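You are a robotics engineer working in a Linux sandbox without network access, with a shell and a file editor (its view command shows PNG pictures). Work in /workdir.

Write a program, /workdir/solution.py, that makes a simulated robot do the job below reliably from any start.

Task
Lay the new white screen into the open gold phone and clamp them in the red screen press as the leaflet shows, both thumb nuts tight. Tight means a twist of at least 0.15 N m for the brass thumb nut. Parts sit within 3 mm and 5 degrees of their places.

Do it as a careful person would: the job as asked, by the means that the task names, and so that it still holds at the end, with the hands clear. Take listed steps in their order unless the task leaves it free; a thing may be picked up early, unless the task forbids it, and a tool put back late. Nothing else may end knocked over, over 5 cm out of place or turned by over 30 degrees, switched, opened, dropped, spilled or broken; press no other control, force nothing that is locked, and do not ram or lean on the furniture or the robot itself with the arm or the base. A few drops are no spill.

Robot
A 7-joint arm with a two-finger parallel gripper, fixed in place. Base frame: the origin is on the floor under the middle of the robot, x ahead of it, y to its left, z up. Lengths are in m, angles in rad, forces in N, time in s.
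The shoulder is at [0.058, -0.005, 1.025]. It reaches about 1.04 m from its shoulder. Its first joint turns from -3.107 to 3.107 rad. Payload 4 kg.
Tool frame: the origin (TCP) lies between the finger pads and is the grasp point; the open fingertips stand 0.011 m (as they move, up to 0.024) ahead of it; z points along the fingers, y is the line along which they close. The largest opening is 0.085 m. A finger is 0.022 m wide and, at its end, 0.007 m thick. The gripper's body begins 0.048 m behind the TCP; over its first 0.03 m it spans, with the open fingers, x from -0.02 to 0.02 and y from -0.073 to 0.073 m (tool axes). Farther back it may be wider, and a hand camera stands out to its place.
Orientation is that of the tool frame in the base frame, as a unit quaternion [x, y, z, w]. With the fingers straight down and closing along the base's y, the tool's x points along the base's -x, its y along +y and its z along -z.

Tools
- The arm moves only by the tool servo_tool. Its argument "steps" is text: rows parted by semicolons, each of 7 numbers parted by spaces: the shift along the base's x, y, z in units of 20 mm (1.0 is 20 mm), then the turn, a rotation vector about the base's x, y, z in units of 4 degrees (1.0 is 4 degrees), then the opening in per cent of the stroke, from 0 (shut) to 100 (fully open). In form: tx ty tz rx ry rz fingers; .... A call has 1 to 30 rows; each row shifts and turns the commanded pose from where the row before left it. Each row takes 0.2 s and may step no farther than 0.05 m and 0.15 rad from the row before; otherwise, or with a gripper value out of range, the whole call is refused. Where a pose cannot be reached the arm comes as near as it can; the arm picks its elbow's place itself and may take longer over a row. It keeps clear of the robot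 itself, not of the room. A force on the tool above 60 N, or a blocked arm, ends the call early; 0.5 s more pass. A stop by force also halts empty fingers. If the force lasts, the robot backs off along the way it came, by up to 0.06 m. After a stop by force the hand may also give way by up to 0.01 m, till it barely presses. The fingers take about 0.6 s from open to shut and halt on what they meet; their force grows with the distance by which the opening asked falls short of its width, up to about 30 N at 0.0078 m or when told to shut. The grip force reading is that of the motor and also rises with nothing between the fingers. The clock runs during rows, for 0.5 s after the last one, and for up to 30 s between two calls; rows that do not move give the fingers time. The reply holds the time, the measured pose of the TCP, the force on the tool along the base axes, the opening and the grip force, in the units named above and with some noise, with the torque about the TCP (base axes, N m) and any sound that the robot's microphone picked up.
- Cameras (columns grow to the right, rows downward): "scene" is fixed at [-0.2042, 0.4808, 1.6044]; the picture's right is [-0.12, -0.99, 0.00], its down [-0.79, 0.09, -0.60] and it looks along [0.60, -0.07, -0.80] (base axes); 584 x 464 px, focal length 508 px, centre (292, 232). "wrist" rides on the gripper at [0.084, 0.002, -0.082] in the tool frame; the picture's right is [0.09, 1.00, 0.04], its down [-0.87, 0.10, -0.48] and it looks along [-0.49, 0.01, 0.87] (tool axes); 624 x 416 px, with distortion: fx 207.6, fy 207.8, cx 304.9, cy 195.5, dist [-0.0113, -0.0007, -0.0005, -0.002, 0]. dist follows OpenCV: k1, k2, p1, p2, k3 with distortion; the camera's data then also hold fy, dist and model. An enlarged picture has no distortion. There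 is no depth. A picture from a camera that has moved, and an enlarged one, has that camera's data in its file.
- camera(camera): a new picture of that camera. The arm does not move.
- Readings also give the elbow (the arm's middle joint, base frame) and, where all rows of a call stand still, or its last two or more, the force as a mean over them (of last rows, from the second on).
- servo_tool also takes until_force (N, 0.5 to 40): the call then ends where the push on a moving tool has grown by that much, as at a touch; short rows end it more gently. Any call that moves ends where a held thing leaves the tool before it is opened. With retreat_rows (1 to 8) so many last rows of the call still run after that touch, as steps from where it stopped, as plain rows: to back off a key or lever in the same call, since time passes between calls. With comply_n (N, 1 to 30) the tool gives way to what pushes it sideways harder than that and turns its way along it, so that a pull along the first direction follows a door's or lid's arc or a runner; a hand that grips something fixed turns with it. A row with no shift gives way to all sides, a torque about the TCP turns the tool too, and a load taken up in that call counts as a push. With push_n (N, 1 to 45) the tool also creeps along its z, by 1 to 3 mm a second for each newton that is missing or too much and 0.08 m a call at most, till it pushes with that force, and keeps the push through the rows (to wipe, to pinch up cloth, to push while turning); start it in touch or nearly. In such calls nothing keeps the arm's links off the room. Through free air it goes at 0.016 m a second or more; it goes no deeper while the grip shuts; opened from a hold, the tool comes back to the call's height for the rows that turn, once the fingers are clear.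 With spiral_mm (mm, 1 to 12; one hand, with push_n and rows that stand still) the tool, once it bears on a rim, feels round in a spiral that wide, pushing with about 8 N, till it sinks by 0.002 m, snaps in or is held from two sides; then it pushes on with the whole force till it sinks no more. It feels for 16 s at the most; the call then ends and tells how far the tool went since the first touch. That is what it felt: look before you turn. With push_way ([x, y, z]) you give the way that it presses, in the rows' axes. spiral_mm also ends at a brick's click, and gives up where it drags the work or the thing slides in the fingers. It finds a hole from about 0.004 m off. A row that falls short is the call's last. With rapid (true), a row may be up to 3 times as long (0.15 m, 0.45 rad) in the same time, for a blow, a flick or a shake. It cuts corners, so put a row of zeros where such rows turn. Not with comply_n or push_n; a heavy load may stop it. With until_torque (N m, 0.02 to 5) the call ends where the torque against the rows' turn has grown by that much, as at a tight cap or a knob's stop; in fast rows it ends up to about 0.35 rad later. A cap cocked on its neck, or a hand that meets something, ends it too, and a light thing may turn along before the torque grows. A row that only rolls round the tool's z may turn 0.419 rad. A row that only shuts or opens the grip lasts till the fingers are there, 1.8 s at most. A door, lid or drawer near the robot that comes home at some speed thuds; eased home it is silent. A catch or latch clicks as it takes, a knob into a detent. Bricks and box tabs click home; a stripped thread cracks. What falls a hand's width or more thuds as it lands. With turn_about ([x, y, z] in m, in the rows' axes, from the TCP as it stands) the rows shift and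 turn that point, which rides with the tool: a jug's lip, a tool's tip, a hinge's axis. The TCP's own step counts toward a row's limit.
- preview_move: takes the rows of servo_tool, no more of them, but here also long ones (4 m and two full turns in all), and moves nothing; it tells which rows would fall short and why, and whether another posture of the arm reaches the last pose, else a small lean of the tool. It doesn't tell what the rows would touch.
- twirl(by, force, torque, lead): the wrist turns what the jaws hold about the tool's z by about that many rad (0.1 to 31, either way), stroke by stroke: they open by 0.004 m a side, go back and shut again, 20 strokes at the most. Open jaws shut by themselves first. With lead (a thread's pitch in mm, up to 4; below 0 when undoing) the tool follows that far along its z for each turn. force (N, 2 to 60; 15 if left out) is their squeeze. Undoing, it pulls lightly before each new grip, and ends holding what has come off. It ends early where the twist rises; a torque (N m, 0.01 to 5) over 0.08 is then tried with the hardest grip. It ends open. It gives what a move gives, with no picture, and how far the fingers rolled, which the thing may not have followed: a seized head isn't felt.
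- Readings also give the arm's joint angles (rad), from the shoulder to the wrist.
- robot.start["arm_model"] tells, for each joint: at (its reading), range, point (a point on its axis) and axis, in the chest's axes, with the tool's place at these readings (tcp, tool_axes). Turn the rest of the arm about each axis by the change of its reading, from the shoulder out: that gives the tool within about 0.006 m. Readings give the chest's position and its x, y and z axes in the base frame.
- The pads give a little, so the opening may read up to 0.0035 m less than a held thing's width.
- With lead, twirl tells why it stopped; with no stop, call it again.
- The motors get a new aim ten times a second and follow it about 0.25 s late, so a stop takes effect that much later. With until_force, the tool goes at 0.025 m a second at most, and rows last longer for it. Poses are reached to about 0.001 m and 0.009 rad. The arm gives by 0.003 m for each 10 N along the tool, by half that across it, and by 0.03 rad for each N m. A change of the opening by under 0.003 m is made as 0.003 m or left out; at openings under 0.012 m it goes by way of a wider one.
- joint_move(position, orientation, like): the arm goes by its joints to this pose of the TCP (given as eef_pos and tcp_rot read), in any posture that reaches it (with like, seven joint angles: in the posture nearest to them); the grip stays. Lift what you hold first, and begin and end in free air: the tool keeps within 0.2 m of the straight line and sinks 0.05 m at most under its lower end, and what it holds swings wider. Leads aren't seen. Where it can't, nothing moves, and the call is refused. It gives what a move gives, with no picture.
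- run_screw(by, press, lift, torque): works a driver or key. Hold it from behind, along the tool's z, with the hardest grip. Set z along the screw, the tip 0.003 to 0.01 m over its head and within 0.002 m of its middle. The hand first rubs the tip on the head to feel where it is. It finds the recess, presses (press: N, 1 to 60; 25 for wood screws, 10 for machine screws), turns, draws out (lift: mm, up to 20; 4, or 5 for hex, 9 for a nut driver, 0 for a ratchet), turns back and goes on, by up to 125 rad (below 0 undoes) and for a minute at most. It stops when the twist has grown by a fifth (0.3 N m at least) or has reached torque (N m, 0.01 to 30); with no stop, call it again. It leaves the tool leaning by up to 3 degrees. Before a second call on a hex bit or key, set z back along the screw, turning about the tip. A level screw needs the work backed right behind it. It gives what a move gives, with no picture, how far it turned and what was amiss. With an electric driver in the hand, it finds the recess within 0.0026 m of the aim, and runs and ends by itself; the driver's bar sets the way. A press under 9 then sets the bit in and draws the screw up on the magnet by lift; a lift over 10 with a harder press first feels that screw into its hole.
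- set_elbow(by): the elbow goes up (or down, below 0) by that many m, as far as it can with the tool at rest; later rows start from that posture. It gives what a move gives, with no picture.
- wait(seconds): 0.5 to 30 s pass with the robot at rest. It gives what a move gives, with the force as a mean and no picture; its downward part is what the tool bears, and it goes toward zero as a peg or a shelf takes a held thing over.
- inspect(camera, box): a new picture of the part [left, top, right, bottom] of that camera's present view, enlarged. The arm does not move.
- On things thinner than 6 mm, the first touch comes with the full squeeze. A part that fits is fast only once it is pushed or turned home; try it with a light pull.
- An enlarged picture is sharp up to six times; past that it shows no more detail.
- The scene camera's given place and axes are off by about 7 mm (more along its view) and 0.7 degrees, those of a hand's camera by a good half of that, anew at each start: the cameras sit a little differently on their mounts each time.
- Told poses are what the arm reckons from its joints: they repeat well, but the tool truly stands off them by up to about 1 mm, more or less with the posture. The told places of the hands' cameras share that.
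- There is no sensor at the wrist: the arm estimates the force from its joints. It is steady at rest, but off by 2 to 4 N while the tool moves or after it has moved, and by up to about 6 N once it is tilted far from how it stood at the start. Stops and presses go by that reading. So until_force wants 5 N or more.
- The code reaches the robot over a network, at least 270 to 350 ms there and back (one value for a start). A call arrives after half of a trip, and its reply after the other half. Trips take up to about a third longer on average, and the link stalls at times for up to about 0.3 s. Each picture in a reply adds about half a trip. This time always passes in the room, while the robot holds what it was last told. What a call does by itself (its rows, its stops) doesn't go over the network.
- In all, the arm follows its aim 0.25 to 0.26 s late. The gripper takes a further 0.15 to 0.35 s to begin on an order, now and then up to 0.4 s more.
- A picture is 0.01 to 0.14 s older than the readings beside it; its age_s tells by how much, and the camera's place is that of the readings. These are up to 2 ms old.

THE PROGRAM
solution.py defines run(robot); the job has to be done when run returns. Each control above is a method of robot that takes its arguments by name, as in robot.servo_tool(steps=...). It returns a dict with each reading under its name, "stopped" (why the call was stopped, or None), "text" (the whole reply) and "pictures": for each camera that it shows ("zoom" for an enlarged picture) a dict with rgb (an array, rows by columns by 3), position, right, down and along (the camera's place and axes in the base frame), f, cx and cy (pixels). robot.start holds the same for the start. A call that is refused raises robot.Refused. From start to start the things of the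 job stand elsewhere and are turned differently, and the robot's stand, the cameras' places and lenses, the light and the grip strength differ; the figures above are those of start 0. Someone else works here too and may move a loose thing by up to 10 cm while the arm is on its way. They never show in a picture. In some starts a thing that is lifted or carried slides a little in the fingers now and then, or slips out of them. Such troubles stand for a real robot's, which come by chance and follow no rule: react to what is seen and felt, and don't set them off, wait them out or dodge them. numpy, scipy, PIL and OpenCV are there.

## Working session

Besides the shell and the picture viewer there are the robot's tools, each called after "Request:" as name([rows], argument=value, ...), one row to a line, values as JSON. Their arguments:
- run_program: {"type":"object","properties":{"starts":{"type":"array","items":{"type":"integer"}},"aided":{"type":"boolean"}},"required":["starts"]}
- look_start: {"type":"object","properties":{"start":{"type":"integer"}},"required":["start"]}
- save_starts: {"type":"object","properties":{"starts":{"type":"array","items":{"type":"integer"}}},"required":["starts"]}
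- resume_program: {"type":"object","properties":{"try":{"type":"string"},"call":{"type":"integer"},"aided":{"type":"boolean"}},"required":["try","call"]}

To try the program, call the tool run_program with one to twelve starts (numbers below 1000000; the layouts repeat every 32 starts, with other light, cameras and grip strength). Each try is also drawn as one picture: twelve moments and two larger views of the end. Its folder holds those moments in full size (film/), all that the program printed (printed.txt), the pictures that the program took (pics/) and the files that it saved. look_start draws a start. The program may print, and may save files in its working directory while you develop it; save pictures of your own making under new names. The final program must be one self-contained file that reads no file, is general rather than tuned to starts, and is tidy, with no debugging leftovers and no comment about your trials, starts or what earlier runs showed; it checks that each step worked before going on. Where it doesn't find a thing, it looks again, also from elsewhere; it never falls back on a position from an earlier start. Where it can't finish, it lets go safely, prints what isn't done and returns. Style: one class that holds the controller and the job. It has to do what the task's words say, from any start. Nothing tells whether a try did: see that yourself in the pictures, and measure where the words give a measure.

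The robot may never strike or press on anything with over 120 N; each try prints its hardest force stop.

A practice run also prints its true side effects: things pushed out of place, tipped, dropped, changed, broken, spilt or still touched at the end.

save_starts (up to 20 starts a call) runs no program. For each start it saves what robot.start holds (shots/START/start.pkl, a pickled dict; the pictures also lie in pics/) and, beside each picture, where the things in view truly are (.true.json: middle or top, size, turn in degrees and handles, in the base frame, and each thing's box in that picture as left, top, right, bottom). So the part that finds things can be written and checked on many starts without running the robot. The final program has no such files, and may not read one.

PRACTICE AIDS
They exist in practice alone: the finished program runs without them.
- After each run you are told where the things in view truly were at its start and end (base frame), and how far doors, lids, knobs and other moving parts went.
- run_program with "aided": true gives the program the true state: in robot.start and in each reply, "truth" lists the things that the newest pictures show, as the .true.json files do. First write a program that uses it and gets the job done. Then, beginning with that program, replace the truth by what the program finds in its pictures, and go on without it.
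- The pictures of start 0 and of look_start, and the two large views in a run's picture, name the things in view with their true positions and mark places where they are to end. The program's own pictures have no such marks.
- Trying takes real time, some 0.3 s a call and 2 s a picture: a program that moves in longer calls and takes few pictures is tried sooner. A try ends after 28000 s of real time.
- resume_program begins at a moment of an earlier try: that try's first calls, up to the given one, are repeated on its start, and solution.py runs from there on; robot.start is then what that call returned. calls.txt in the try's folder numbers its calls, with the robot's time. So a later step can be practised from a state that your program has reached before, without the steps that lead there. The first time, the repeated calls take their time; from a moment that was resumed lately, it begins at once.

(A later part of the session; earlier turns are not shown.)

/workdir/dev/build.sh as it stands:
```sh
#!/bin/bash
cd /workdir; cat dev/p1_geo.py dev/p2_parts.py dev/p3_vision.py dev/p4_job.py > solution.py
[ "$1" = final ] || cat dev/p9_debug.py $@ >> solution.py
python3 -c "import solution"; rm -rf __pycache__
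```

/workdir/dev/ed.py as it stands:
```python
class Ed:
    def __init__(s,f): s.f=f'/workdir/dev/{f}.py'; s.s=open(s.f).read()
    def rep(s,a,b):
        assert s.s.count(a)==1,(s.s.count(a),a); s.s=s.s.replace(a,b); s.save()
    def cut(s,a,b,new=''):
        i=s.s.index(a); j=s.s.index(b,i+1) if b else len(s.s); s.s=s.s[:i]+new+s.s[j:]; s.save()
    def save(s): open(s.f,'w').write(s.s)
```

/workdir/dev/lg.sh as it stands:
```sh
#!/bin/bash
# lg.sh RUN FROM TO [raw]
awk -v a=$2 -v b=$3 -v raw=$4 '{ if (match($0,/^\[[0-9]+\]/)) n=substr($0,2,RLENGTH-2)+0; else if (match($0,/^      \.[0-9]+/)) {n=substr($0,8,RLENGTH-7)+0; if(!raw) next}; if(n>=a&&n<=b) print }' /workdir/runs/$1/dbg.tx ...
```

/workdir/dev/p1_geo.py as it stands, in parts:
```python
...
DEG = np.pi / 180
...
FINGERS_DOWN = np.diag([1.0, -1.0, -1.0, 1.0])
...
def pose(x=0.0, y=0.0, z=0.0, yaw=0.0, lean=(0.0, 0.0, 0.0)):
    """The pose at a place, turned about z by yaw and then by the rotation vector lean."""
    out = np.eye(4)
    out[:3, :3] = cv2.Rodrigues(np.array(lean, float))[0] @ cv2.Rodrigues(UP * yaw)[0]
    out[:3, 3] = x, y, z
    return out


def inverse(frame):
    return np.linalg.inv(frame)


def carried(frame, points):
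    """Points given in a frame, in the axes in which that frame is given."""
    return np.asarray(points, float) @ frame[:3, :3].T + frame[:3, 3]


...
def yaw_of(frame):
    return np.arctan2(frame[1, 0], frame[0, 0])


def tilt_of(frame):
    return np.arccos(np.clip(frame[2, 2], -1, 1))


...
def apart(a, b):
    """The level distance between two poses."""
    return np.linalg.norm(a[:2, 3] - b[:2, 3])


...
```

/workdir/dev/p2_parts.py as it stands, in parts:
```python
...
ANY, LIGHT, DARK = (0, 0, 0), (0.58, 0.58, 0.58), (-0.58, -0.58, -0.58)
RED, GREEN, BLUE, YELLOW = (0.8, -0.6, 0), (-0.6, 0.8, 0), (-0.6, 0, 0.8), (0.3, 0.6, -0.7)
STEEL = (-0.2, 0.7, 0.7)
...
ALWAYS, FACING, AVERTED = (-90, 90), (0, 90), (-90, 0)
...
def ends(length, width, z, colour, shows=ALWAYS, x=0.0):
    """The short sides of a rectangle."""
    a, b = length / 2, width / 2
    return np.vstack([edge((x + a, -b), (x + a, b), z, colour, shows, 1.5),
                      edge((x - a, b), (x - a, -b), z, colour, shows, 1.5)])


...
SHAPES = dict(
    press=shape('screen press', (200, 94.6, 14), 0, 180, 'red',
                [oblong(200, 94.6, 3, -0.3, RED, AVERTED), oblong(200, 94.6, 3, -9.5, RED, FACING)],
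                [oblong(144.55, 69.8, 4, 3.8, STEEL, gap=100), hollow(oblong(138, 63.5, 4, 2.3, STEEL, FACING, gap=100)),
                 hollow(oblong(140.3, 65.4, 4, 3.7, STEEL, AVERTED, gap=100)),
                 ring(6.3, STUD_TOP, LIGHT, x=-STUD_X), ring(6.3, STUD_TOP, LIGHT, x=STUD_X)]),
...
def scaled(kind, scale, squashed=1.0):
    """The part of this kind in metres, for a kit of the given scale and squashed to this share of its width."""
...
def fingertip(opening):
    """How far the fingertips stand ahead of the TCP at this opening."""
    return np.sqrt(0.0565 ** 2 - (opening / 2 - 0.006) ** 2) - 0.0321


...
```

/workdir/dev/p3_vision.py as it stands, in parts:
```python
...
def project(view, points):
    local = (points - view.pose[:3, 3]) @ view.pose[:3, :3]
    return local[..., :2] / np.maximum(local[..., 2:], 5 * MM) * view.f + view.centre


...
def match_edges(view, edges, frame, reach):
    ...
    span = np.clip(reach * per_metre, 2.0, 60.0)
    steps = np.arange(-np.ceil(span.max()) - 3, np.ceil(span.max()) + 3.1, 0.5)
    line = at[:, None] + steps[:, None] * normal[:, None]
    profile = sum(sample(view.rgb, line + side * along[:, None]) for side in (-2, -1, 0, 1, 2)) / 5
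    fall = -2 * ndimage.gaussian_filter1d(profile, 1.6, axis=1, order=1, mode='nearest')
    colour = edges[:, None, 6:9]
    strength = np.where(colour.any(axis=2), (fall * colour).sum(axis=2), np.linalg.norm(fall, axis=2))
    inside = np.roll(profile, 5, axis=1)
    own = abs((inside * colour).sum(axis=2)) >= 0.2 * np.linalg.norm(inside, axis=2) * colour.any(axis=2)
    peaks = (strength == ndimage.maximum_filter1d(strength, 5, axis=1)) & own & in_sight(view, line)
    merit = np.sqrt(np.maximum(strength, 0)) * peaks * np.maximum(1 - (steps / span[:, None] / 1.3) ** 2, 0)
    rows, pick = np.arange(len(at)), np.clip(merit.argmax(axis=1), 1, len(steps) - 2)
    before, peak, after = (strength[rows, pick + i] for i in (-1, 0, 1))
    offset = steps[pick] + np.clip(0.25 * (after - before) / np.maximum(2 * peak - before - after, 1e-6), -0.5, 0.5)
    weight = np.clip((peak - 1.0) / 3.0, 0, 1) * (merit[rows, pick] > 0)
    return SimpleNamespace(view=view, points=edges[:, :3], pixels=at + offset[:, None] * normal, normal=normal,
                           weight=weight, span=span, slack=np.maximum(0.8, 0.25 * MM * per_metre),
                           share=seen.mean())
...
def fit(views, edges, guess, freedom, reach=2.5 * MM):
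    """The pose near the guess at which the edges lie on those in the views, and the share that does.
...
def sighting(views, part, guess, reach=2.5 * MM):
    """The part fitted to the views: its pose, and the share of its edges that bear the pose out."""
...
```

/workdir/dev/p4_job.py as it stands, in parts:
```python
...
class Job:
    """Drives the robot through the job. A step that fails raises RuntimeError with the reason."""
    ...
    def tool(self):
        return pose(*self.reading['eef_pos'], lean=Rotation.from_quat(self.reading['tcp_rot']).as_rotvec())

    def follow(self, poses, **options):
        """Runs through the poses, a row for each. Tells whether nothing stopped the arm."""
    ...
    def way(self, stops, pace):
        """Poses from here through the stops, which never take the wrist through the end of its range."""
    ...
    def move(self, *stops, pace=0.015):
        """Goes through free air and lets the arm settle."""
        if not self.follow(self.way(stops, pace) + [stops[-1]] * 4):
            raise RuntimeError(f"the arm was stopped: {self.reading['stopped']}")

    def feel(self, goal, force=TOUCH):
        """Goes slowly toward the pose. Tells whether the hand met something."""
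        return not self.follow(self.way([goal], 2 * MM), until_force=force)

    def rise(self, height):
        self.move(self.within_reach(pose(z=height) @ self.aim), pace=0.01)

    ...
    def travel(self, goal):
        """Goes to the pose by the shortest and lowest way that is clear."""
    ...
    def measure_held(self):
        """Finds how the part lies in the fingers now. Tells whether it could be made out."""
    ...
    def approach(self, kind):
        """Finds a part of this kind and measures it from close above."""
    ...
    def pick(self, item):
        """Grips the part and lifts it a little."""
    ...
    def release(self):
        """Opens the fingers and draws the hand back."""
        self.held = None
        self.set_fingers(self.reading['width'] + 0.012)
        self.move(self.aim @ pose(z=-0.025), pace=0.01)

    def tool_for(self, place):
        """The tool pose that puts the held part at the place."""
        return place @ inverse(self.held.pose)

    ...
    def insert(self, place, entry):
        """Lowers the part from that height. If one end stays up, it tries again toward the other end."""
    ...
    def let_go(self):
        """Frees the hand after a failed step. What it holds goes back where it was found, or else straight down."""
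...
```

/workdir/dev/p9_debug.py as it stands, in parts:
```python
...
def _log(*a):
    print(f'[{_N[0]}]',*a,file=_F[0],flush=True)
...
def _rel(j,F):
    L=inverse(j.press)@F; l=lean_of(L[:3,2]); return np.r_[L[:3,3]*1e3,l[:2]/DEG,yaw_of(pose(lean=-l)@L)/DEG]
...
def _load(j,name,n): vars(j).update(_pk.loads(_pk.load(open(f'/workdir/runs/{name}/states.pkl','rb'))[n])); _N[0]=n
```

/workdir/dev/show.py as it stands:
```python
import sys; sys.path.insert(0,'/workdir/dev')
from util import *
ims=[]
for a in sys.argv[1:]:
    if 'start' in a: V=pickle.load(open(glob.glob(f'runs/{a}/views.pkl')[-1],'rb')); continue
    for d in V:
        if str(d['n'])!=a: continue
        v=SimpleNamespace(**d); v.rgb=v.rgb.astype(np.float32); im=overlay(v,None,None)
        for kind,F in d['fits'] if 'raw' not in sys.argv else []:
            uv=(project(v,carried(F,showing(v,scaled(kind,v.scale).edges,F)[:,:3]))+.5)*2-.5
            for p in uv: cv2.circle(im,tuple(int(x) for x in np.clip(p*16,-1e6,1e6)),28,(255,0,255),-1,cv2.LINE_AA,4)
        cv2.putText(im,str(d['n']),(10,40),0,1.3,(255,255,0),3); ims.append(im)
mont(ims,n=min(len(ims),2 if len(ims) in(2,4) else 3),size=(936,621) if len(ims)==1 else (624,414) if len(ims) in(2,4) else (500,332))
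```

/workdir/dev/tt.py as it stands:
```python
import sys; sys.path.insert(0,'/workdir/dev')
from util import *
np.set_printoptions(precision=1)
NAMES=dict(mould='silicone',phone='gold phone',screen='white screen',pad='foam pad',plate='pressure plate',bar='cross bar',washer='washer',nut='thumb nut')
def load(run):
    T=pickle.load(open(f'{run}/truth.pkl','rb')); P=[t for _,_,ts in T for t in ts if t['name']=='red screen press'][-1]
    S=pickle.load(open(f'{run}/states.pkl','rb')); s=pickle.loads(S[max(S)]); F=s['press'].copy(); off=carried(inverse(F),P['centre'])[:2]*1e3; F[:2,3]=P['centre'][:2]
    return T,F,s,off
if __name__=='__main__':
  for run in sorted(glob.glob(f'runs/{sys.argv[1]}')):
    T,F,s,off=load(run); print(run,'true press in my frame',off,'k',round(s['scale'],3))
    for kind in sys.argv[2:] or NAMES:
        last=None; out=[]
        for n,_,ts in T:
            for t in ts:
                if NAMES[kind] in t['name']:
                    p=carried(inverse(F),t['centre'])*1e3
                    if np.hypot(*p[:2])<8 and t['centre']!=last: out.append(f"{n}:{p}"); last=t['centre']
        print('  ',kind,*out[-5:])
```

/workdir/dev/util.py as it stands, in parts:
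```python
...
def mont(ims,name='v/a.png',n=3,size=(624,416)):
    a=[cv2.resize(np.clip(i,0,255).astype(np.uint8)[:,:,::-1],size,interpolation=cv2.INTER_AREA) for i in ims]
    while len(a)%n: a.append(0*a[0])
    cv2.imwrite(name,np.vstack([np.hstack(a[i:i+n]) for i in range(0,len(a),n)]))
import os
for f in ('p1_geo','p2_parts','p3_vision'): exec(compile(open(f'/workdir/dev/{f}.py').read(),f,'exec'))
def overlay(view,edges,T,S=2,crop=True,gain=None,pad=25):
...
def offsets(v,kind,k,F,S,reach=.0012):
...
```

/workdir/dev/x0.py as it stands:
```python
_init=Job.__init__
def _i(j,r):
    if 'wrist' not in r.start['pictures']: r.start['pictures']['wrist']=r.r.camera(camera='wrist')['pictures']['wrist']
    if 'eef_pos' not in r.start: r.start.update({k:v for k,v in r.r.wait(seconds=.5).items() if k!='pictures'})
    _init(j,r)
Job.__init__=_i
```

```bash
cd /workdir; dev/lg.sh 030_start15 93 98 raw; dev/lg.sh 030_start15 111 114 raw; grep -B14 -m1 'FAIL' runs/030_start11/dbg.txt | cut -c1-220; dev/lg.sh 030_start3 186 222 | grep -v '^ nut'; dev/lg.sh 030_start3 262 266;  python3 dev/show.py 030_start3 227 243 245 247 249 261
```

```text
 .93 t190.2 p[568.2 247.6 807.4] F[-0.3, -0.7, 0.9] w61.2 g0.1
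 .94 {'until_force': 6.0} t192.2 p[568.5 247.8 796.8] F[-0.1, -0.1, 1.8] w61.2 g0.1
 .95 t193.9 p[568.4 247.7 796.7] F[0.0, -0.2, 1.7] w52.4 g0.1
 .96 t196.2 p[568.4 247.7 796.5] F[-0.5, -0.3, 3.6] w45.2 g21.1
[96] > mean force: [-0.56, -0.35, 2.44] / stopped in row 2: the held thing left the tool
 .97 t197.6 p[569. 247.7 815.8] F[0.2, 0.5, -0.8] w42.0 g0.2
[97] > stopped in row 3: the held thing left the tool
[97] FAIL move it slipped from the fingers
 .98 t199.2 p[569. 247.7 816.1] F[0.0, -0.2, -0.5] w54.0 g0.0
 .111 {'until_force': 6.0} t232.3 p[567.2 247.8 796.2] F[-0.3, 0.3, 1.6] w60.8 g0.2
 .112 t233.9 p[567.2 247.8 796.3] F[-0.3, 0.1, 1.4] w51.9 g0.1
 .113 t235.6 p[567.9 247.9 797.5] F[-0.7, -0.1, 3.3] w44.4 g8.9
 .114 t237.8 p[567.9 247.7 816.2] F[0.7, 0.0, -1.1] w43.5 g9.4
[174] feel [-86.    0.8  42.9  -0.1   0.1  44.8] False [-0.6, -2.7, 5.8]
      .175 servo_tool  t362.3 p[416.9 535.  846. ] F[0.3, -1.5, 1.6] M[0.23, 0.02, 0.18] w34.0 g0.0 j7 -1.279
      .176 servo_tool  t364.6 p[417.  534.9 868.2] F[0.6, -1.2, 0.5] M[0.2, 0.05, -0.12] w34.0 g0.1 j7 -1.278
[177] measure washer [-85.8   0.6  43.7   0.1  -0.3   0. ] q1.00
[177] -- lay_next washer
      .178 servo_tool  t369.2 p[143.8 649.  979.6] F[0.9, -1.4, 0.5] M[0.21, -0.06, 0.07] w85.3 g0.1 j7 -0.944
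      .180 servo_tool  t375.0 p[315.7 481.8 980. ] F[2.1, -1.5, 0.6] M[0.08, 0.1, -0.14] w85.3 g0.0 j7 -0.518
      .182 servo_tool  t381.1 p[487.8 314.7 979.8] F[1.6, -1.1, 0.5] M[0.23, 0.21, 0.12] w85.3 g0.1 j7 0.188
      .184 servo_tool  t387.5 p[660.3 147.5 980.1] F[1.2, -1.0, -0.5] M[0.22, -0.03, 0.09] w85.3 g0.0 j7 0.625
[185] survey ('washer',) 
        washer [-313.7  102.5    5.4  -60.9   -0.1 -180. ] q1.00 
        nut [423.2  56.4  -3.6  -1.4   8.8 135.6] q0.89 
        nut [-53.9 113.6  -0.3 -58.   12.8 176.5] q0.85
      .186 servo_tool  t398.4 p[257.1 567.3 909.7] F[0.5, -0.7, 2.3] M[0.38, 0.01, -0.01] w46.5 g0.1 j7 2.463
[186] FAIL move Traceback (most recent call last):
[186] measure bar [ 0. 0.1 36.4 0.4 0.4 180. ] q0.99
[186] -- lay_next washer
[188] measure washer [304.4 9.6 -1.3 0.3 -0.1 -0. ] q1.00
[190] measure washer [304.8 9.6 -1.7 0.3 -0. 49.1] q1.00
[196] measure_held washer [-1.9 0.3 4.5 0.1 4. 14.8] q1.00 w20.7/22.5
[197] > stopped in row 8: the held thing left the tool
[197] FAIL move it slipped from the fingers
[199] -- lay_next washer
[201] measure washer [348. 13.4 -1.3 0.4 -0. 0. ] q1.00
[203] measure washer [348.1 13.6 -1.3 0.7 -0.1 0. ] q1.00
[209] measure_held washer [ -5.7 0. 3.8 -0.4 12.4 -59.8] q1.00 w21.8/22.5
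[212] measure_held washer [ -5.6 -0.2 3.8 -0.1 12.2 -59.8] q1.00 w21.8/22.5
[216] feel [-83.8 -0.7 59. 0. -0.1 0.2] False [-0.4, -0.2, -0.8]
[217] measure_held washer [ -5.3 0. 4.1 -0.1 12.2 -59.8] q0.93 w21.8/22.5
[218] feel [-83.8 0.7 42.8 0.2 0.2 0.1] False [-0.1, -0.7, 3.0]
[221] measure washer [-84.1 -0.6 42.8 0.1 0.2 49.1] q0.94
[221] -- lay_next washer
[263] measure washer [326.8 -63.9 -8. 0.1 0.1 0. ] q1.00
[265] measure washer [326.9 -63.5 -8. 0.2 0. 0. ] q1.00
```

View /workdir/v/a.png

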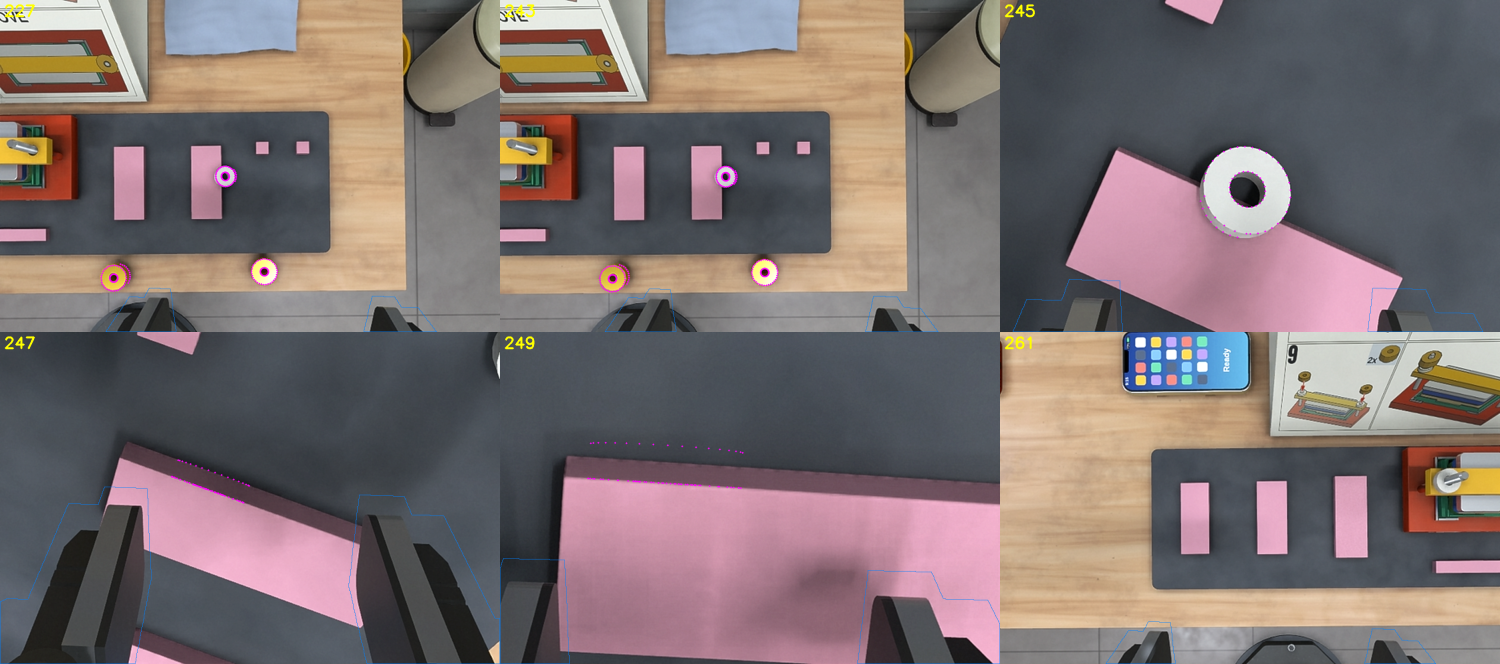

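```bash
cd /workdir; cat > dev/sl.py <<'E'
import sys,re,glob,numpy as np
for f in sorted(glob.glob(f'runs/{sys.argv[1]}/dbg.txt')):
    last=None; out=[]
    for l in open(f):
        if '-- lay_next' in l: last=None; kind=l.split()[-1]
        m=re.match(r'\[(\d+)\] measure_held (\w+) \[(.*?)\]',l)
        if m:
            v=np.array([float(x) for x in m[3].split()])[:5]
            if last is not None and (abs(v-last)>[1.3,1.3,1.3,2,2]).any() and m[2]!='mould': out.append(f'{m[1]} {m[2]} slid {np.round(v-last,1)}')
            last=v
        if 'FAIL' in l and 'slipped' in l: out.append(l.split()[0]+' LOST '+kind)
    if out: print(f[5:-8],'; '.join(out))
E
python3 dev/sl.py '0[23]*'; dev/lg.sh 030_start7 28 38 raw | cut -c1-110; dev/lg.sh 030_start7 228 262 | grep -v '^ [wb]'; dev/lg.sh 030_start15 420 426;  dev/lg.sh 030_start3 86 92
```

```text
026_start4 [103] LOST pad
027_start12 [111] LOST screen; [132] LOST screen
027_start14 [180] LOST screen; [199] LOST screen; [220] LOST screen; [237] LOST screen
027_start22 [100] LOST mould; [203] LOST plate
027_start28 214 nut slid [-0.5  0.7 -0.6 -0.1 -4.5]
027_start3 96 screen slid [0.4 0.  1.6 0.2 0.1]; [137] LOST plate; [154] LOST plate
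027_start6 [83] LOST screen; 215 washer slid [-0.3 -1.4 -0.3  0.   0. ]
027_start8 241 nut slid [  5.6   1.2   3.3   0.2 -26.2]; 243 nut slid [-5.6 -1.1 -3.2  0.1 26.1]
027_start9 210 nut slid [ 0.3  0.  -0.1 -0.2  2.9]; 226 nut slid [ 0.7 -0.5  0.7 -1.8  4.5]
030_start15 [97] LOST pad; 119 pad slid [-1.3  0.2 -3.3  0.3 -1. ]; [140] LOST plate; [159] LOST plate; [178] LOST plate; [251] LOST plate; [262] LOST pad; [279] LOST pad; [296] LOST pad; [314] LOST pad; [425] LOST washer
030_start3 [91] LOST screen; 135 pad slid [-0.3  0.1 -2.2  0.2 -0.1]; [197] LOST washer
030_start7 [37] LOST mould; [232] LOST nut
[28] measure mould [-158.8 -28.2 3.6 -0.1 -0. 90. ] q1.00
 .29 t75.1 p[293.1 518.1 821. ] F[-0.3, 0.3, 0.2] w81.3 g0.1
[30] measure mould [-158.7 -27.8 3.3 -0.2 -0. 90. ] q0.95
 .31 t77.8 p[293.3 518. 811.7] F[-0.4, -0.3, 0.7] w67.2 g0.1
 .32 {'until_force': 6.0} t80.2 p[293.4 518.3 798. ] F[1.1, -0.5, 0.7] w66.8 g0.0
 .33 t81.8 p[293.5 518.5 798.4] F[1.0, -0.4, 0.7] w58.0 g0.0
 .34 t83.1 p[293.5 518.4 798.3] F[1.1, -0.4, 0.6] w57.2 g7.0
 .35 t85.4 p[292.8 517.9 818.9] F[0.8, -0.4, -0.6] w57.2 g7.0
[36] measure_held mould [ 0.2 -0.2 9.8 -0. 0.4 -0.1] q0.90 w57.2/57.4
 .37 t88.6 p[303.6 430.8 831.7] F[0.2, -0.1, -0.3] w54.0 g0.0
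[37] > stopped in row 9: the held thing left the tool
[37] FAIL move it slipped from the fingers
 .38 t90.3 p[303.6 430.6 831.6] F[0.4, -0.6, -0.1] w66.0 g0.2
[232] > mean force: [-0.83, -0.32, 0.1] / stopped in row 5: the held thing left the tool
[232] FAIL move it slipped from the fingers
[234] -- lay_next nut
[236] measure nut [401.8 81.4 -4.5 -0.6 0.2 -29.1] q1.00
[238] measure None
[244] survey (None,) 
 nut [356.9 -87.2 4.6 -0.6 -0.8 2.6] q1.00 
 nut [433.3 4.9 -6. 0.2 0. 8.6] q0.88
[246] measure nut [357.9 -87.2 1.4 -0.5 0.5 3.2] q1.00
[248] measure nut [357.9 -87.4 1. -0.6 0.5 3.3] q1.00
[254] measure_held nut [ -1. -0.5 6. -0.3 -0.3 -58.8] q1.00 w26.0/26.2
[257] measure_held nut [ -0.7 -0.1 5.7 -0.3 -0.4 -58.5] q0.98 w26.0/26.2
[261] feel [-79.9 0.4 65.3 0.1 0.2 30.1] False [-0.2, -0.7, -1.3]
[262] measure_held nut [ -1.3 -0. 5.3 -0.3 0.7 -51.1] q1.00 w25.2/26.2
[420] measure washer [308.7 11.6 0.3 0.1 -0. 48.1] q1.00
[425] > mean force: [-0.5, -0.35, 0.19] / stopped in row 5: the held thing left the tool
[425] FAIL move it slipped from the fingers
[90] measure_held screen [ 0. 0. 4.6 -0.1 -0.1 -0.4] q0.98 w52.3/52.1
[91] > stopped in row 9: the held thing left the tool
[91] FAIL move it slipped from the fingers
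```

```bash
cd /workdir; cat > dev/x1.py <<'E'
def _x(j):
    _load(j,'030_start15',129)
    for i in range(10):
        try:
            item=j.approach('plate'); item.part.depth=.011
            j.pick(item)
            j.move(pose(*j.press[:3,0]*.12)@j.aim,pace=.02); j.measure_held()
            j.move(j.tool_for(pose(z=.02)@j.held.home),pace=.02); j.measure_held()
            j.feel(pose(z=-.03)@j.aim); item.pose=j.held.home; j.release(); j.loose.insert(0,item)
        except RuntimeError as e: j.let_go()
Job.run=_x
E
dev/build.sh dev/x0.py dev/x1.py
```

```text
(no output)
```

Request:
resume_program(try="030_start15", call=129)

```text
start 15: the program ran to its end; ended at 602 s after 140 calls; force stops 0; side effects: none; picture: runs/031_start15/film.png
truly, at the start (base frame, m): green silicone mould middle [0.304, 0.568, 0.779], turned 42.0 degrees; open gold phone middle [0.514, 0.335, 0.777], turned 46.0 degrees; new white screen middle [0.184, 0.699, 0.775], turned -147.0 degrees; blue foam pad middle [0.569, 0.248, 0.778], turned -140.0 degrees; silver pressure plate middle [0.242, 0.638, 0.777], turned 50.0 degrees; yellow cross bar middle [0.367, 0.413, 0.778], turned -48.0 degrees; white washer middle [0.644, 0.246, 0.776], turned 152.0 degrees; white washer middle [0.673, 0.212, 0.776], turned -46.0 degrees; brass thumb nut middle [0.419, 0.289, 0.768], turned -24.0 degrees; brass thumb nut middle [0.623, 0.139, 0.774], turned -62.0 degrees
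truly, at the end (base frame, m): green silicone mould middle [0.43, 0.469, 0.785], turned 132.0 degrees; open gold phone middle [0.43, 0.469, 0.789], turned -48.0 degrees; new white screen middle [0.43, 0.469, 0.792], turned -48.0 degrees; blue foam pad middle [0.427, 0.47, 0.797], turned -48.0 degrees; silver pressure plate middle [0.264, 0.614, 0.775], turned 50.0 degrees; yellow cross bar middle [0.367, 0.413, 0.778], turned -48.0 degrees; white washer middle [0.644, 0.246, 0.776], turned 152.0 degrees; white washer middle [0.673, 0.212, 0.776], turned -46.0 degrees; brass thumb nut middle [0.419, 0.289, 0.768], turned -24.0 degrees; brass thumb nut middle [0.623, 0.138, 0.774], turned -62.0 degrees; long black board middle [0.409, 0.45, 0.767], turned -48.0 degrees; red screen press middle [0.43, 0.469, 0.802], turned -48.0 degrees; white phone middle [0.316, 0.824, 0.765], turned 42.0 degrees; leaflet middle [0.527, 0.603, 0.894], turned -48.0 degrees; charger lead middle [0.338, 0.931, 0.763]; screen warming plate middle [0.47, 0.989, 0.81], turned -48.0 degrees
truly, parts that move: UV lamp start key slides from 0 (shut) to 1 (open) mm: -0 at the start, -0 to -0 on the way, -0 at the end; ultrasonic bath lid turns from 0 (shut) to 105 (open) degrees: -0 at the start, -0 to -0 on the way, -0 at the end; warming plate switch turns from -14 (shut) to 14 (open) degrees: -14 at the start, -14 to -14 on the way, -14 at the end; warming plate dial turns from 0 (shut) to 180 (open) degrees: 127.7 at the start, 127.7 to 127.7 on the way, 127.7 at the end
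```

```bash
cd /workdir; dev/lg.sh 031_start15 0 999 | grep 'held\|FAIL'
```

```text
[139] measure_held plate [ 0.5 0. 10.5 0.1 0.2 -0. ] q1.00 w53.2/53.2
[140] > stopped in row 5: the held thing left the tool
[140] FAIL move it slipped from the fingers
[154] FAIL pick the fingers do not get round it
[168] FAIL pick the fingers do not get round it
[182] FAIL pick the fingers do not get round it
[196] FAIL pick the fingers do not get round it
[210] FAIL pick the fingers do not get round it
[224] FAIL pick the fingers do not get round it
[238] FAIL pick the fingers do not get round it
[252] FAIL pick the fingers do not get round it
[266] FAIL pick the fingers do not get round it
```

```bash
cd /workdir; cat > dev/x1.py <<'E'
def _drag(j,item,d,n=8,op=.012):
    j.opening=op; T=item.pose@pose(z=fingertip(op))
    T=min((T@pose(yaw=a)@FINGERS_DOWN for a in (0,np.pi)),key=j.strain)
    j.travel(T@pose(z=-.012)); j.feel(T@pose(z=.01))
    _log('touch',_rel(j,j.tool@pose(z=fingertip(op))@FINGERS_DOWN),j.reading['wrist_force'])
    j.follow(j.way([pose(*j.press[:3,:3]@d)@j.aim],.003),push_n=n); _log(j.reading['text'].split('\n')[-1],j.reading['wrist_force'],_rel(j,j.tool@pose(z=fingertip(op))@FINGERS_DOWN))
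    j.aim=j.tool; j.rise(.02); item.pose=pose(*j.press[:3,:3]@d/2)@item.pose; j.loose.insert(0,item); return j.approach(item.part.kind)
def _x(j):
    _load(j,'027_start14',253)
    for kind,ds in (('screen',[(0,-.02,0),(-.03,0,0)]),('plate',[(.02,0,0),(.02,0,0),(0,.02,0)]),('pad',[(-.02,0,0),(-.02,0,0),(0,-.02,0)]),('washer',[(0,-.025,0),(0,-.02,0)])):
        try:
            item=j.approach(kind)
            for d in ds: item=_drag(j,item,np.array(d))
            j.loose.append(item)
        except RuntimeError as e: j.let_go()
Job.run=_x
E
dev/build.sh dev/x0.py dev/x1.py
```

```text
(no output)
```

Request:
resume_program(try="027_start14", call=253)

```text
start 14: the program ran to its end; ended at 870 s after 111 calls; force stops 0; side effects: none; picture: runs/032_start14/film.png
truly, at the start (base frame, m): green silicone mould middle [0.603, 0.262, 0.786], turned 6.0 degrees; open gold phone middle [0.632, -0.059, 0.785], turned -176.0 degrees; new white screen middle [0.579, 0.436, 0.782], turned 173.0 degrees; blue foam pad middle [0.662, -0.14, 0.785], turned -177.0 degrees; silver pressure plate middle [0.596, 0.349, 0.784], turned -177.0 degrees; yellow cross bar middle [0.564, 0.099, 0.785], turned -84.0 degrees; white washer middle [0.693, -0.198, 0.783], turned 101.0 degrees; white washer middle [0.698, -0.238, 0.783], turned 112.0 degrees; brass thumb nut middle [0.789, -0.279, 0.775], turned -35.0 degrees; brass thumb nut middle [0.59, -0.211, 0.781], turned 25.0 degrees; long black board middle [0.62, 0.105, 0.774], turned -84.0 degrees
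truly, at the end (base frame, m): green silicone mould middle [0.648, 0.108, 0.794], turned 96.0 degrees; open gold phone middle [0.648, 0.108, 0.799], turned -84.0 degrees; new white screen middle [0.567, 0.121, 0.791], turned 98.0 degrees; blue foam pad middle [0.662, -0.14, 0.785], turned -177.0 degrees; silver pressure plate middle [0.596, 0.348, 0.784], turned -177.0 degrees; yellow cross bar middle [0.564, 0.099, 0.785], turned -83.0 degrees; white washer middle [0.682, -0.204, 0.785], turned 90.0 degrees; white washer middle [0.698, -0.238, 0.783], turned 112.0 degrees; brass thumb nut middle [0.789, -0.279, 0.775], turned -35.0 degrees; brass thumb nut middle [0.59, -0.211, 0.781], turned 25.0 degrees; water bottle middle [0.898, -0.283, 0.854], turned -93.0 degrees; screen cloth middle [0.873, -0.14, 0.769], its own corners [[0.788, -0.075, 0.769], [0.808, -0.221, 0.769], [0.954, -0.204, 0.769], [0.934, -0.058, 0.769]], 100% lying open; water bottle cap middle [0.898, -0.283, 0.935], turned -93.0 degrees; UV lamp start key middle [0.951, -0.001, 0.845], slid to -0.0 (shut 0.0, open 0.001); red screen press middle [0.648, 0.108, 0.813], turned -84.0 degrees; long black board middle [0.62, 0.105, 0.774], turned -84.0 degrees
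truly, parts that move: UV lamp start key slides from 0 (shut) to 1 (open) mm: -0 at the start, -0 to -0 on the way, -0 at the end; UV lamp drawer slides from 0 (shut) to 154 (open) mm: 0 at the start, 0 to 0 on the way, 0 at the end; ultrasonic bath lid turns from 0 (shut) to 105 (open) degrees: -0 at the start, -0 to -0 on the way, -0 at the end; warming plate switch turns from -14 (shut) to 14 (open) degrees: -14 at the start, -14 to -14 on the way, -14 at the end; warming plate dial turns from 0 (shut) to 180 (open) degrees: 132.4 at the start, 132.4 to 132.4 on the way, 132.4 at the end
```

```bash
cd /workdir; dev/lg.sh 032_start14 0 999 | grep -v '^ '
```

```text
[259] survey (None,) 
[261] measure screen [ 7.8 -62.9 5.6 2.4 -0. -177.5] q1.00
[263] measure screen [ 7.5 -62.8 5.6 2.5 0. -177.5] q0.98
[265] touch [ 7.9 -62.3 3.3 2.2 -0.2 -177.7] [-0.6, -0.1, 2.9]
[266] chest axes: [[1.0, 0.0, 0.0001], [0.0, 1.0, 0.0], [-0.0001, 0.0, 1.0]] [2.0, 0.9, 7.5] [ 7.4 -79.8 2.8 2.9 -0.1 -177.2]
[269] measure screen [ 7.6 -80.4 4.7 -0.2 -0.2 -178.1] q1.00
[271] measure screen [ 7.9 -80.2 4.3 -0.2 -0.1 -178.1] q0.97
[273] touch [ 7.7 -79.8 3.3 -0.1 0.1 -178. ] [-0.9, 1.1, 2.2]
[274] chest axes: [[1.0, 0.0, 0.0001], [0.0, 1.0, 0.0001], [-0.0001, -0.0001, 1.0]] [0.2, -1.5, 7.7] [ -20.8 -78.7 3. 0.1 -0.1 -178.1]
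[277] measure screen [ -21.4 -79.2 4.5 -0.1 -0.1 -178. ] q1.00
[279] measure screen [ -21.6 -79.2 4.4 -0.2 -0.1 -178. ] q0.98
[281] measure plate [-244.4 -26.6 -0.6 -0.2 0. 86.9] q1.00
[283] measure plate [-244.3 -26.4 -0.6 -0.1 0.1 86.9] q1.00
[285] touch [-244.4 -26.3 -1.5 -0.2 0.1 86.7] [-1.0, 1.5, 1.7]
[286] chest axes: [[1.0, 0.0, 0.0002], [0.0, 1.0, 0.0], [-0.0002, 0.0, 1.0]] [-0.3, 6.4, 6.8] [-230. -26.1 -1.7 0.1 0.7 86.8]
[289] measure plate [-244.7 -26.4 -0.7 -0.1 0. 86.8] q1.00
[291] measure plate [-244.5 -26.4 -0.3 -0.1 0.1 86.9] q1.00
[293] touch [-244.3 -26.7 -1.5 0. 0.1 87.1] [0.4, -0.3, 2.4]
[294] chest axes: [[1.0, 0.0, 0.0002], [0.0, 1.0, 0.0], [-0.0002, 0.0, 1.0]] [-0.4, 4.9, 8.1] [-229.5 -26.2 -1.7 0.3 0.7 87.2]
[297] measure plate [-244.5 -26.4 -0.7 -0.2 0. 86.9] q1.00
[299] measure plate [-244.4 -26.4 -0.4 -0.1 0.1 86.9] q1.00
[301] touch [-244.5 -26.1 -1.5 -0.3 0. 86.8] [0.4, 0.7, 2.3]
[302] chest axes: [[1.0, 0.0, 0.0002], [0.0, 1.0, 0.0001], [-0.0002, -0.0001, 1.0]] [-3.5, -1.4, 7.8] [-245.6 -7.8 -1.7 -0.3 0. 86.8]
[305] measure plate [-244.4 -26.4 -0.7 -0.2 0. 86.8] q1.00
[307] measure plate [-244.6 -26.3 -0.5 -0.1 0.1 86.9] q1.00
[309] measure pad [247.9 -13.6 1.6 0.5 0. 86.2] q1.00
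[311] measure pad [247.9 -14. 1.5 0.5 0.1 86.2] q1.00
[313] touch [247.8 -13.4 0.5 0.5 0.2 86.1] [-0.2, 0.0, 2.3]
[314] chest axes: [[1.0, 0.0, 0.0001], [0.0, 1.0, 0.0], [-0.0001, 0.0, 1.0]] [0.3, -1.3, 6.4] [231. -12.8 -0.5 0.7 -0.2 86. ]
[317] measure pad [248.2 -13.7 1.7 0.4 -0. 86.2] q1.00
[319] measure pad [247.8 -14. 1.5 0.5 0.1 86.2] q1.00
[321] touch [248. -13.5 0.1 0.4 0.1 86.5] [-0.9, 0.0, 2.8]
[322] chest axes: [[1.0, 0.0, 0.0001], [0.0, 1.0, 0.0], [-0.0001, 0.0, 1.0]] [0.2, -3.2, 6.7] [231.5 -13.2 -0.6 0.4 -0.3 86.4]
[325] measure pad [247.8 -13.5 1.5 0.5 -0.1 86.3] q1.00
[327] measure pad [247.7 -14. 1.4 0.5 0.1 86.2] q1.00
[329] touch [248.2 -14.3 0. 0.2 -0. 86.1] [-0.9, -0.3, 2.1]
[330] chest axes: [[1.0, 0.0, 0.0001], [0.0, 1.0, 0.0], [-0.0001, 0.0, 1.0]] [2.2, 1.1, 7.4] [247.8 -30.4 -0.4 0.8 -0.1 86. ]
[333] measure pad [247.9 -12.9 1.6 -0. 0.1 86.2] q1.00
[335] measure pad [247.8 -12.4 1.7 -0.2 0.1 86.2] q1.00
[337] measure washer [309.4 12.2 -0.9 0.1 -0.2 83.9] q1.00
[339] measure washer [309.2 12.4 -1. 0.2 -0.2 83.9] q1.00
[341] touch [310. 12.4 -2.5 0.2 -0.3 83.9] [-1.2, 1.4, 2.5]
[342] chest axes: [[1.0, 0.0, 0.0], [0.0, 1.0, 0.0], [0.0, 0.0, 1.0]] [-0.6, -0.3, 1.3] [309.7 -12.6 -9.2 0.2 -0. 83.9]
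[345] measure None
[351] survey (None,) 
[353] measure washer [349.7 12.9 -1.1 0.2 -0. 0.1] q1.00
[355] measure washer [349.7 13.2 -1.1 0. -0.1 0.1] q1.00
[357] touch [350. 13. -2.6 0.2 -0.1 0.2] [-1.6, 1.2, 2.1]
[358] chest axes: [[1.0, 0.0, 0.0001], [0.0, 1.0, -0.0001], [-0.0001, 0.0001, 1.0]] [3.0, 2.8, 8.2] [349.6 -1.7 -2.9 1.2 -0.1 0.4]
[361] measure washer [349.5 12.5 -0.9 0.2 -0.1 83.9] q1.00
[363] measure washer [349.7 12.7 -1.2 0.1 -0. 83.9] q1.00
[363] END 868.8 cpu 23
```

```bash
cd /workdir; cat > dev/bias.py <<'E'
import sys; sys.path.insert(0,'/workdir/dev')
from tt import *
np.set_printoptions(precision=2)
D={}
for run in sorted(glob.glob(f'runs/{sys.argv[1]}')):
    T,F,s,off=load(run); T={n:ts for n,_,ts in T}
    for d in pickle.load(open(f'{run}/views.pkl','rb')):
        if len(d['fits'])!=1 or d['n'] not in T: continue
        kind,P=d['fits'][0]
        if kind=='press': continue
        part=scaled(kind,d['scale']); c=carried(P,[0,0,-part.size[2]/2])
        ts=[t for t in T[d['n']] if NAMES[kind] in t['name'] and np.linalg.norm(t['centre']-c)<.006]
        if not ts: continue
        e=(c-ts[0]['centre'])@P[:3,:3]*1e3; cam=np.sign(carried(inverse(P),d['pose'][:3,3])[0])
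        st='held' if d['w']<part.size[1]+.002 else 'laid' if apart(P,d['press'])<.01 else 'loose'
        D.setdefault((kind,st),[]).append([e[0],e[0]*cam,e[1],e[2]])
for k in sorted(D): a=np.array(D[k]); print(k,len(a),'x, x toward cam, y, z',a.mean(0),a.std(0))
E
python3 dev/bias.py '030_*'; cat > /tmp/b.py <<'E'
import sys; sys.path.insert(0,'/workdir/dev')
from util import *
SHAPES['phone']['edges']=np.vstack([SHAPES['phone']['edges'],ends(124.4,40,-0.3,ANY,AVERTED)])
S={}
for f in sorted(glob.glob('runs/0[23]*/views.pkl')):
    for d in pickle.load(open(f,'rb')):
        if isinstance(d,dict) and len(d.get('fits',[]))==1 and d['fits'][0][0]=='phone' and apart(d['fits'][0][1],d['press'])>.12 and f[5:8]>='026':
            v=SimpleNamespace(**d); v.rgb=v.rgb.astype(np.float32)
            offsets(v,'phone',v.scale,d['fits'][0][1],S,.002)
for g in sorted(S): print(g,len(S[g]),round(np.median(S[g]),2),round(np.std(S[g]),2))
E
python3 /tmp/b.py
```

```text
('bar', 'held') 20 x, x toward cam, y, z [-0.04  0.2   0.13 -0.09] [0.55 0.52 0.46 0.53]
('bar', 'laid') 6 x, x toward cam, y, z [-0.4   0.35 -0.04 -0.49] [0.33 0.39 0.4  0.54]
('bar', 'loose') 12 x, x toward cam, y, z [-0.11  0.06  0.29  0.61] [0.39 0.4  0.32 0.65]
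('mould', 'held') 20 x, x toward cam, y, z [0.21 0.21 0.18 0.22] [0.65 0.65 0.33 0.4 ]
('mould', 'laid') 6 x, x toward cam, y, z [ 0.34  0.03  0.11 -0.28] [0.37 0.5  0.37 0.45]
('mould', 'loose') 14 x, x toward cam, y, z [-0.1  -0.1   0.04  0.14] [0.59 0.59 0.46 0.55]
('nut', 'held') 36 x, x toward cam, y, z [-0.2  -0.33 -0.27  0.18] [0.48 0.4  0.44 0.45]
('nut', 'loose') 39 x, x toward cam, y, z [-0.09 -0.09 -0.18  0.51] [0.48 0.48 0.44 0.53]
('pad', 'held') 24 x, x toward cam, y, z [-0.69 -1.18  0.19  0.38] [1.23 0.77 0.54 0.75]
('pad', 'laid') 13 x, x toward cam, y, z [ 0.89 -1.12 -0.48  0.41] [0.93 0.65 0.49 0.38]
('pad', 'loose') 18 x, x toward cam, y, z [-0.87 -0.87  0.35  0.4 ] [0.66 0.66 0.53 0.52]
('phone', 'held') 23 x, x toward cam, y, z [-1.24  0.52 -0.09  0.21] [0.53 1.25 0.49 0.38]
('phone', 'laid') 6 x, x toward cam, y, z [-1.26  0.33 -0.21  0.2 ] [0.43 1.29 0.39 0.37]
('phone', 'loose') 12 x, x toward cam, y, z [-1.39  0.48  0.16  0.57] [0.67 1.47 0.43 0.34]
('plate', 'held') 22 x, x toward cam, y, z [-0.39 -0.39  0.08  0.22] [0.6  0.6  0.42 0.41]
('plate', 'laid') 6 x, x toward cam, y, z [ 0.05 -0.16 -0.03  0.16] [0.45 0.42 0.48 0.49]
('plate', 'loose') 28 x, x toward cam, y, z [-0.82 -0.82  0.23  0.23] [0.45 0.45 0.51 0.35]
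('screen', 'held') 22 x, x toward cam, y, z [0.11 0.05 0.01 0.45] [0.46 0.47 0.5  0.49]
('screen', 'laid') 6 x, x toward cam, y, z [ 0.33 -0.08  0.13  0.19] [0.38 0.49 0.38 0.4 ]
('screen', 'loose') 14 x, x toward cam, y, z [-0.14 -0.14 -0.01  0.63] [0.45 0.45 0.39 0.44]
('washer', 'held') 37 x, x toward cam, y, z [0.22 0.22 0.02 0.77] [0.5  0.5  0.4  0.37]
('washer', 'loose') 41 x, x toward cam, y, z [0.16 0.13 0.03 1.13] [0.48 0.49 0.43 0.49]
x-41.5z-0.8s-90,90 73 0.03 0.04
x-44.9z-0.8s-90,90 73 0.03 0.06
x-55.1z-0.8s-90,90 73 -0.01 0.05
x-62.2z-0.3s-90,0 36 -0.83 0.53
x23.2z-0.8s-90,90 73 -0.01 0.29
x27.5z-0.8s-90,90 73 -0.01 0.38
x56.7z-0.8s-90,90 73 -0.01 0.06
x62.2z-0.3s-90,0 37 -0.9 0.48
y20.9z-0.8s-90,90 73 -0.0 0.04
y22.9z-0.8s-90,90 73 0.0 0.32
y28.6z-0.3s-90,90 73 0.01 0.1
```

```bash
cd /workdir; python3 - <<'E'
import sys; sys.path.insert(0,'dev')
from ed import Ed
e=Ed('p3_vision')
e.rep("""    own = abs((inside * colour).sum(axis=2)) >= 0.2 * np.linalg.norm(inside, axis=2) * colour.any(axis=2)
""","""    own = (inside * colour).sum(axis=2) >= np.minimum(colour.sum(axis=2), 0.2) * np.linalg.norm(inside, axis=2)
""")
e=Ed('p2_parts')
e.rep("(-0.6, 0, 0.8)","(-0.8, -0.4, 0.45)")
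e.rep("x=-9.15","x=-10.4"); e.rep("x=42.1","x=40.85"); e.rep("x=-50)","x=-51.25)")
e=Ed('bias')
e.rep("        part=scaled(kind,d['scale']); c=","""        if sys.argv[2:]:
            if kind not in sys.argv[2:]: continue
            v=SimpleNamespace(**d); v.rgb=v.rgb.astype(np.float32); w=scaled(kind,v.scale).size[1]
            g=sighting([v],scaled(kind,v.scale,d['w']/w if kind=='pad' and d['w']<w else 1),P); P=g.pose; q=g.share
        else: q=0
        part=scaled(kind,d['scale']); c=""")
e.rep("e[1],e[2]])","e[1],e[2],P[2,0]*cam/DEG*(ts[0]['tilt']<2),q])")
E
python3 dev/bias.py '030_*' pad phone plate; cat > /tmp/b.py <<'E'
import sys; sys.path.insert(0,'/workdir/dev')
from util import *
for kind in sys.argv[1:]:
  S={}
  for f in sorted(glob.glob('runs/0[23]*/views.pkl')):
    for d in pickle.load(open(f,'rb')) if f[5:8]>='026' else []:
        if len(d['fits'])==1 and d['fits'][0][0]==kind and d['w']>scaled(kind,d['scale']).size[1]+.003:
            v=SimpleNamespace(**d); v.rgb=v.rgb.astype(np.float32); P=d['fits'][0][1]
            if tilt_of(P)>2*DEG: continue
            P=fit([v],scaled(kind,v.scale).edges,pose(*P[:3,3],yaw_of(P)),(.03,.03,.03,1e-7,1e-7,.1))[0]
            offsets(v,kind,v.scale,P,S,.002)
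  for g in sorted(S): print(kind,g,len(S[g]),round(np.median(S[g]),2),round(np.std(S[g]),2))
E
python3 /tmp/b.py pad plate
```

```text
('pad', 'held') 24 x, x toward cam, y, z [-0.05 -0.14  0.18  1.3   0.31  0.89] [0.56 0.54 0.49 0.56 0.78 0.07]
('pad', 'laid') 7 x, x toward cam, y, z [-0.18  0.28 -0.38  1.36  0.61  0.9 ] [0.76 0.73 0.57 0.59 0.69 0.08]
('pad', 'loose') 23 x, x toward cam, y, z [-0.13  0.27  0.14  2.7   1.68  0.84] [0.83 0.79 0.71 1.07 0.87 0.06]
('phone', 'held') 23 x, x toward cam, y, z [-0.07  0.33 -0.09  0.2  -0.13  0.99] [0.5  0.39 0.49 0.38 0.31 0.01]
('phone', 'laid') 6 x, x toward cam, y, z [-0.1   0.29 -0.21  0.2   0.01  1.  ] [0.39 0.28 0.39 0.37 0.05 0.  ]
('phone', 'loose') 12 x, x toward cam, y, z [-0.23  0.44  0.16  0.58 -0.02  1.  ] [0.64 0.51 0.43 0.34 0.13 0.  ]
('plate', 'held') 22 x, x toward cam, y, z [-0.39 -0.39  0.08  0.22 -0.01  1.  ] [0.6  0.6  0.42 0.41 0.09 0.01]
('plate', 'laid') 6 x, x toward cam, y, z [ 0.05 -0.16 -0.03  0.16  0.01  0.98] [0.45 0.42 0.48 0.49 0.09 0.02]
('plate', 'loose') 28 x, x toward cam, y, z [-0.83 -0.83  0.23  0.21 -0.02  1.  ] [0.45 0.45 0.51 0.36 0.07 0.  ]
pad x-62.2z-0.7s-90,0 65 -0.04 0.33
pad x-62.2z-8.3s0,90 18 -0.0 0.02
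pad x62.2z-0.7s-90,0 24 -0.01 0.1
pad x62.2z-8.3s0,90 57 -0.02 0.37
pad y28.5z-0.7s-90,0 83 0.05 0.1
plate x-64.3z-0.6s-90,90 78 0.01 0.04
plate x64.3z-0.6s-90,90 78 -0.0 0.02
plate y29.5z-0.6s-90,90 78 -0.0 0.03
```

```bash
cd /workdir; python3 - <<'E'
import sys; sys.path.insert(0,'dev')
from ed import Ed
e=Ed('p2_parts')
e.rep("(-0.8, -0.4, 0.45)","(-0.6, 0, 0.8)")
e.rep("STEEL = (-0.2, 0.7, 0.7)","STEEL, SHADED_BLUE = (-0.2, 0.7, 0.7), (-0.8, -0.4, 0.45)")
e.rep("-8.3, BLUE, FACING","-8.3, SHADED_BLUE, FACING")
E
for v in "-0.8, -0.4, 0.45" "-0.75, -0.3, 0.6" "-0.5, -0.65, 0.55"; do sed -i "s/^\(STEEL, SHADED_BLUE = (-0.2, 0.7, 0.7), \).*/\1($v)/" dev/p2_parts.py; echo $v; python3 dev/bias.py '030_*' pad; done; cat > /tmp/c.py <<'E'
import sys; sys.path.insert(0,'/workdir/dev')
from util import *
ims=[]
for f in sorted(glob.glob('runs/030*/views.pkl'))[:4]:
    ds=[d for d in pickle.load(open(f,'rb')) if len(d['fits'])==1 and d['fits'][0][0]=='pad']
    for d in (ds[1],ds[3],ds[-1]):
        v=SimpleNamespace(**d); P=d['fits'][0][1]; cam=np.sign(carried(inverse(P),v.pose[:3,3])[0])
        c=project(v,carried(P,[cam*.062*v.scale,.012,0])).astype(int); ims.append(cv2.resize(v.rgb[max(0,c[1]-25):c[1]+25,c[0]-50:c[0]+50],None,fx=4,fy=4,interpolation=cv2.INTER_CUBIC))
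mont(ims,n=3,size=(400,200))
E
python3 /tmp/c.py
```

```text
-0.8, -0.4, 0.45
('pad', 'held') 24 x, x toward cam, y, z [-0.12 -0.24  0.2   0.81  0.03  0.95] [0.58 0.54 0.52 0.51 0.54 0.05]
('pad', 'laid') 10 x, x toward cam, y, z [-0.04  0.01 -0.47  0.63 -0.16  1.  ] [0.6  0.6  0.55 0.4  0.25 0.01]
('pad', 'loose') 21 x, x toward cam, y, z [-0.3  -0.35  0.23  0.53 -0.04  0.97] [0.65 0.62 0.58 0.52 0.2  0.04]
-0.75, -0.3, 0.6
('pad', 'held') 24 x, x toward cam, y, z [-0.17 -0.3   0.2   0.8   0.06  0.97] [0.51 0.45 0.52 0.49 0.53 0.03]
('pad', 'laid') 10 x, x toward cam, y, z [ 0.24 -0.28 -0.46  0.57  0.03  0.98] [0.36 0.33 0.55 0.38 0.17 0.04]
('pad', 'loose') 21 x, x toward cam, y, z [-0.36 -0.41  0.22  0.51 -0.    0.98] [0.6  0.57 0.58 0.49 0.18 0.03]
-0.5, -0.65, 0.55
('pad', 'held') 24 x, x toward cam, y, z [-0.18 -0.14  0.19  0.84 -0.02  0.96] [0.55 0.56 0.53 0.57 0.45 0.04]
('pad', 'laid') 10 x, x toward cam, y, z [-0.05  0.01 -0.47  0.62 -0.17  1.  ] [0.59 0.59 0.55 0.4  0.24 0.01]
('pad', 'loose') 21 x, x toward cam, y, z [-0.34 -0.38  0.22  0.51 -0.02  0.97] [0.62 0.59 0.58 0.5  0.19 0.04]
```

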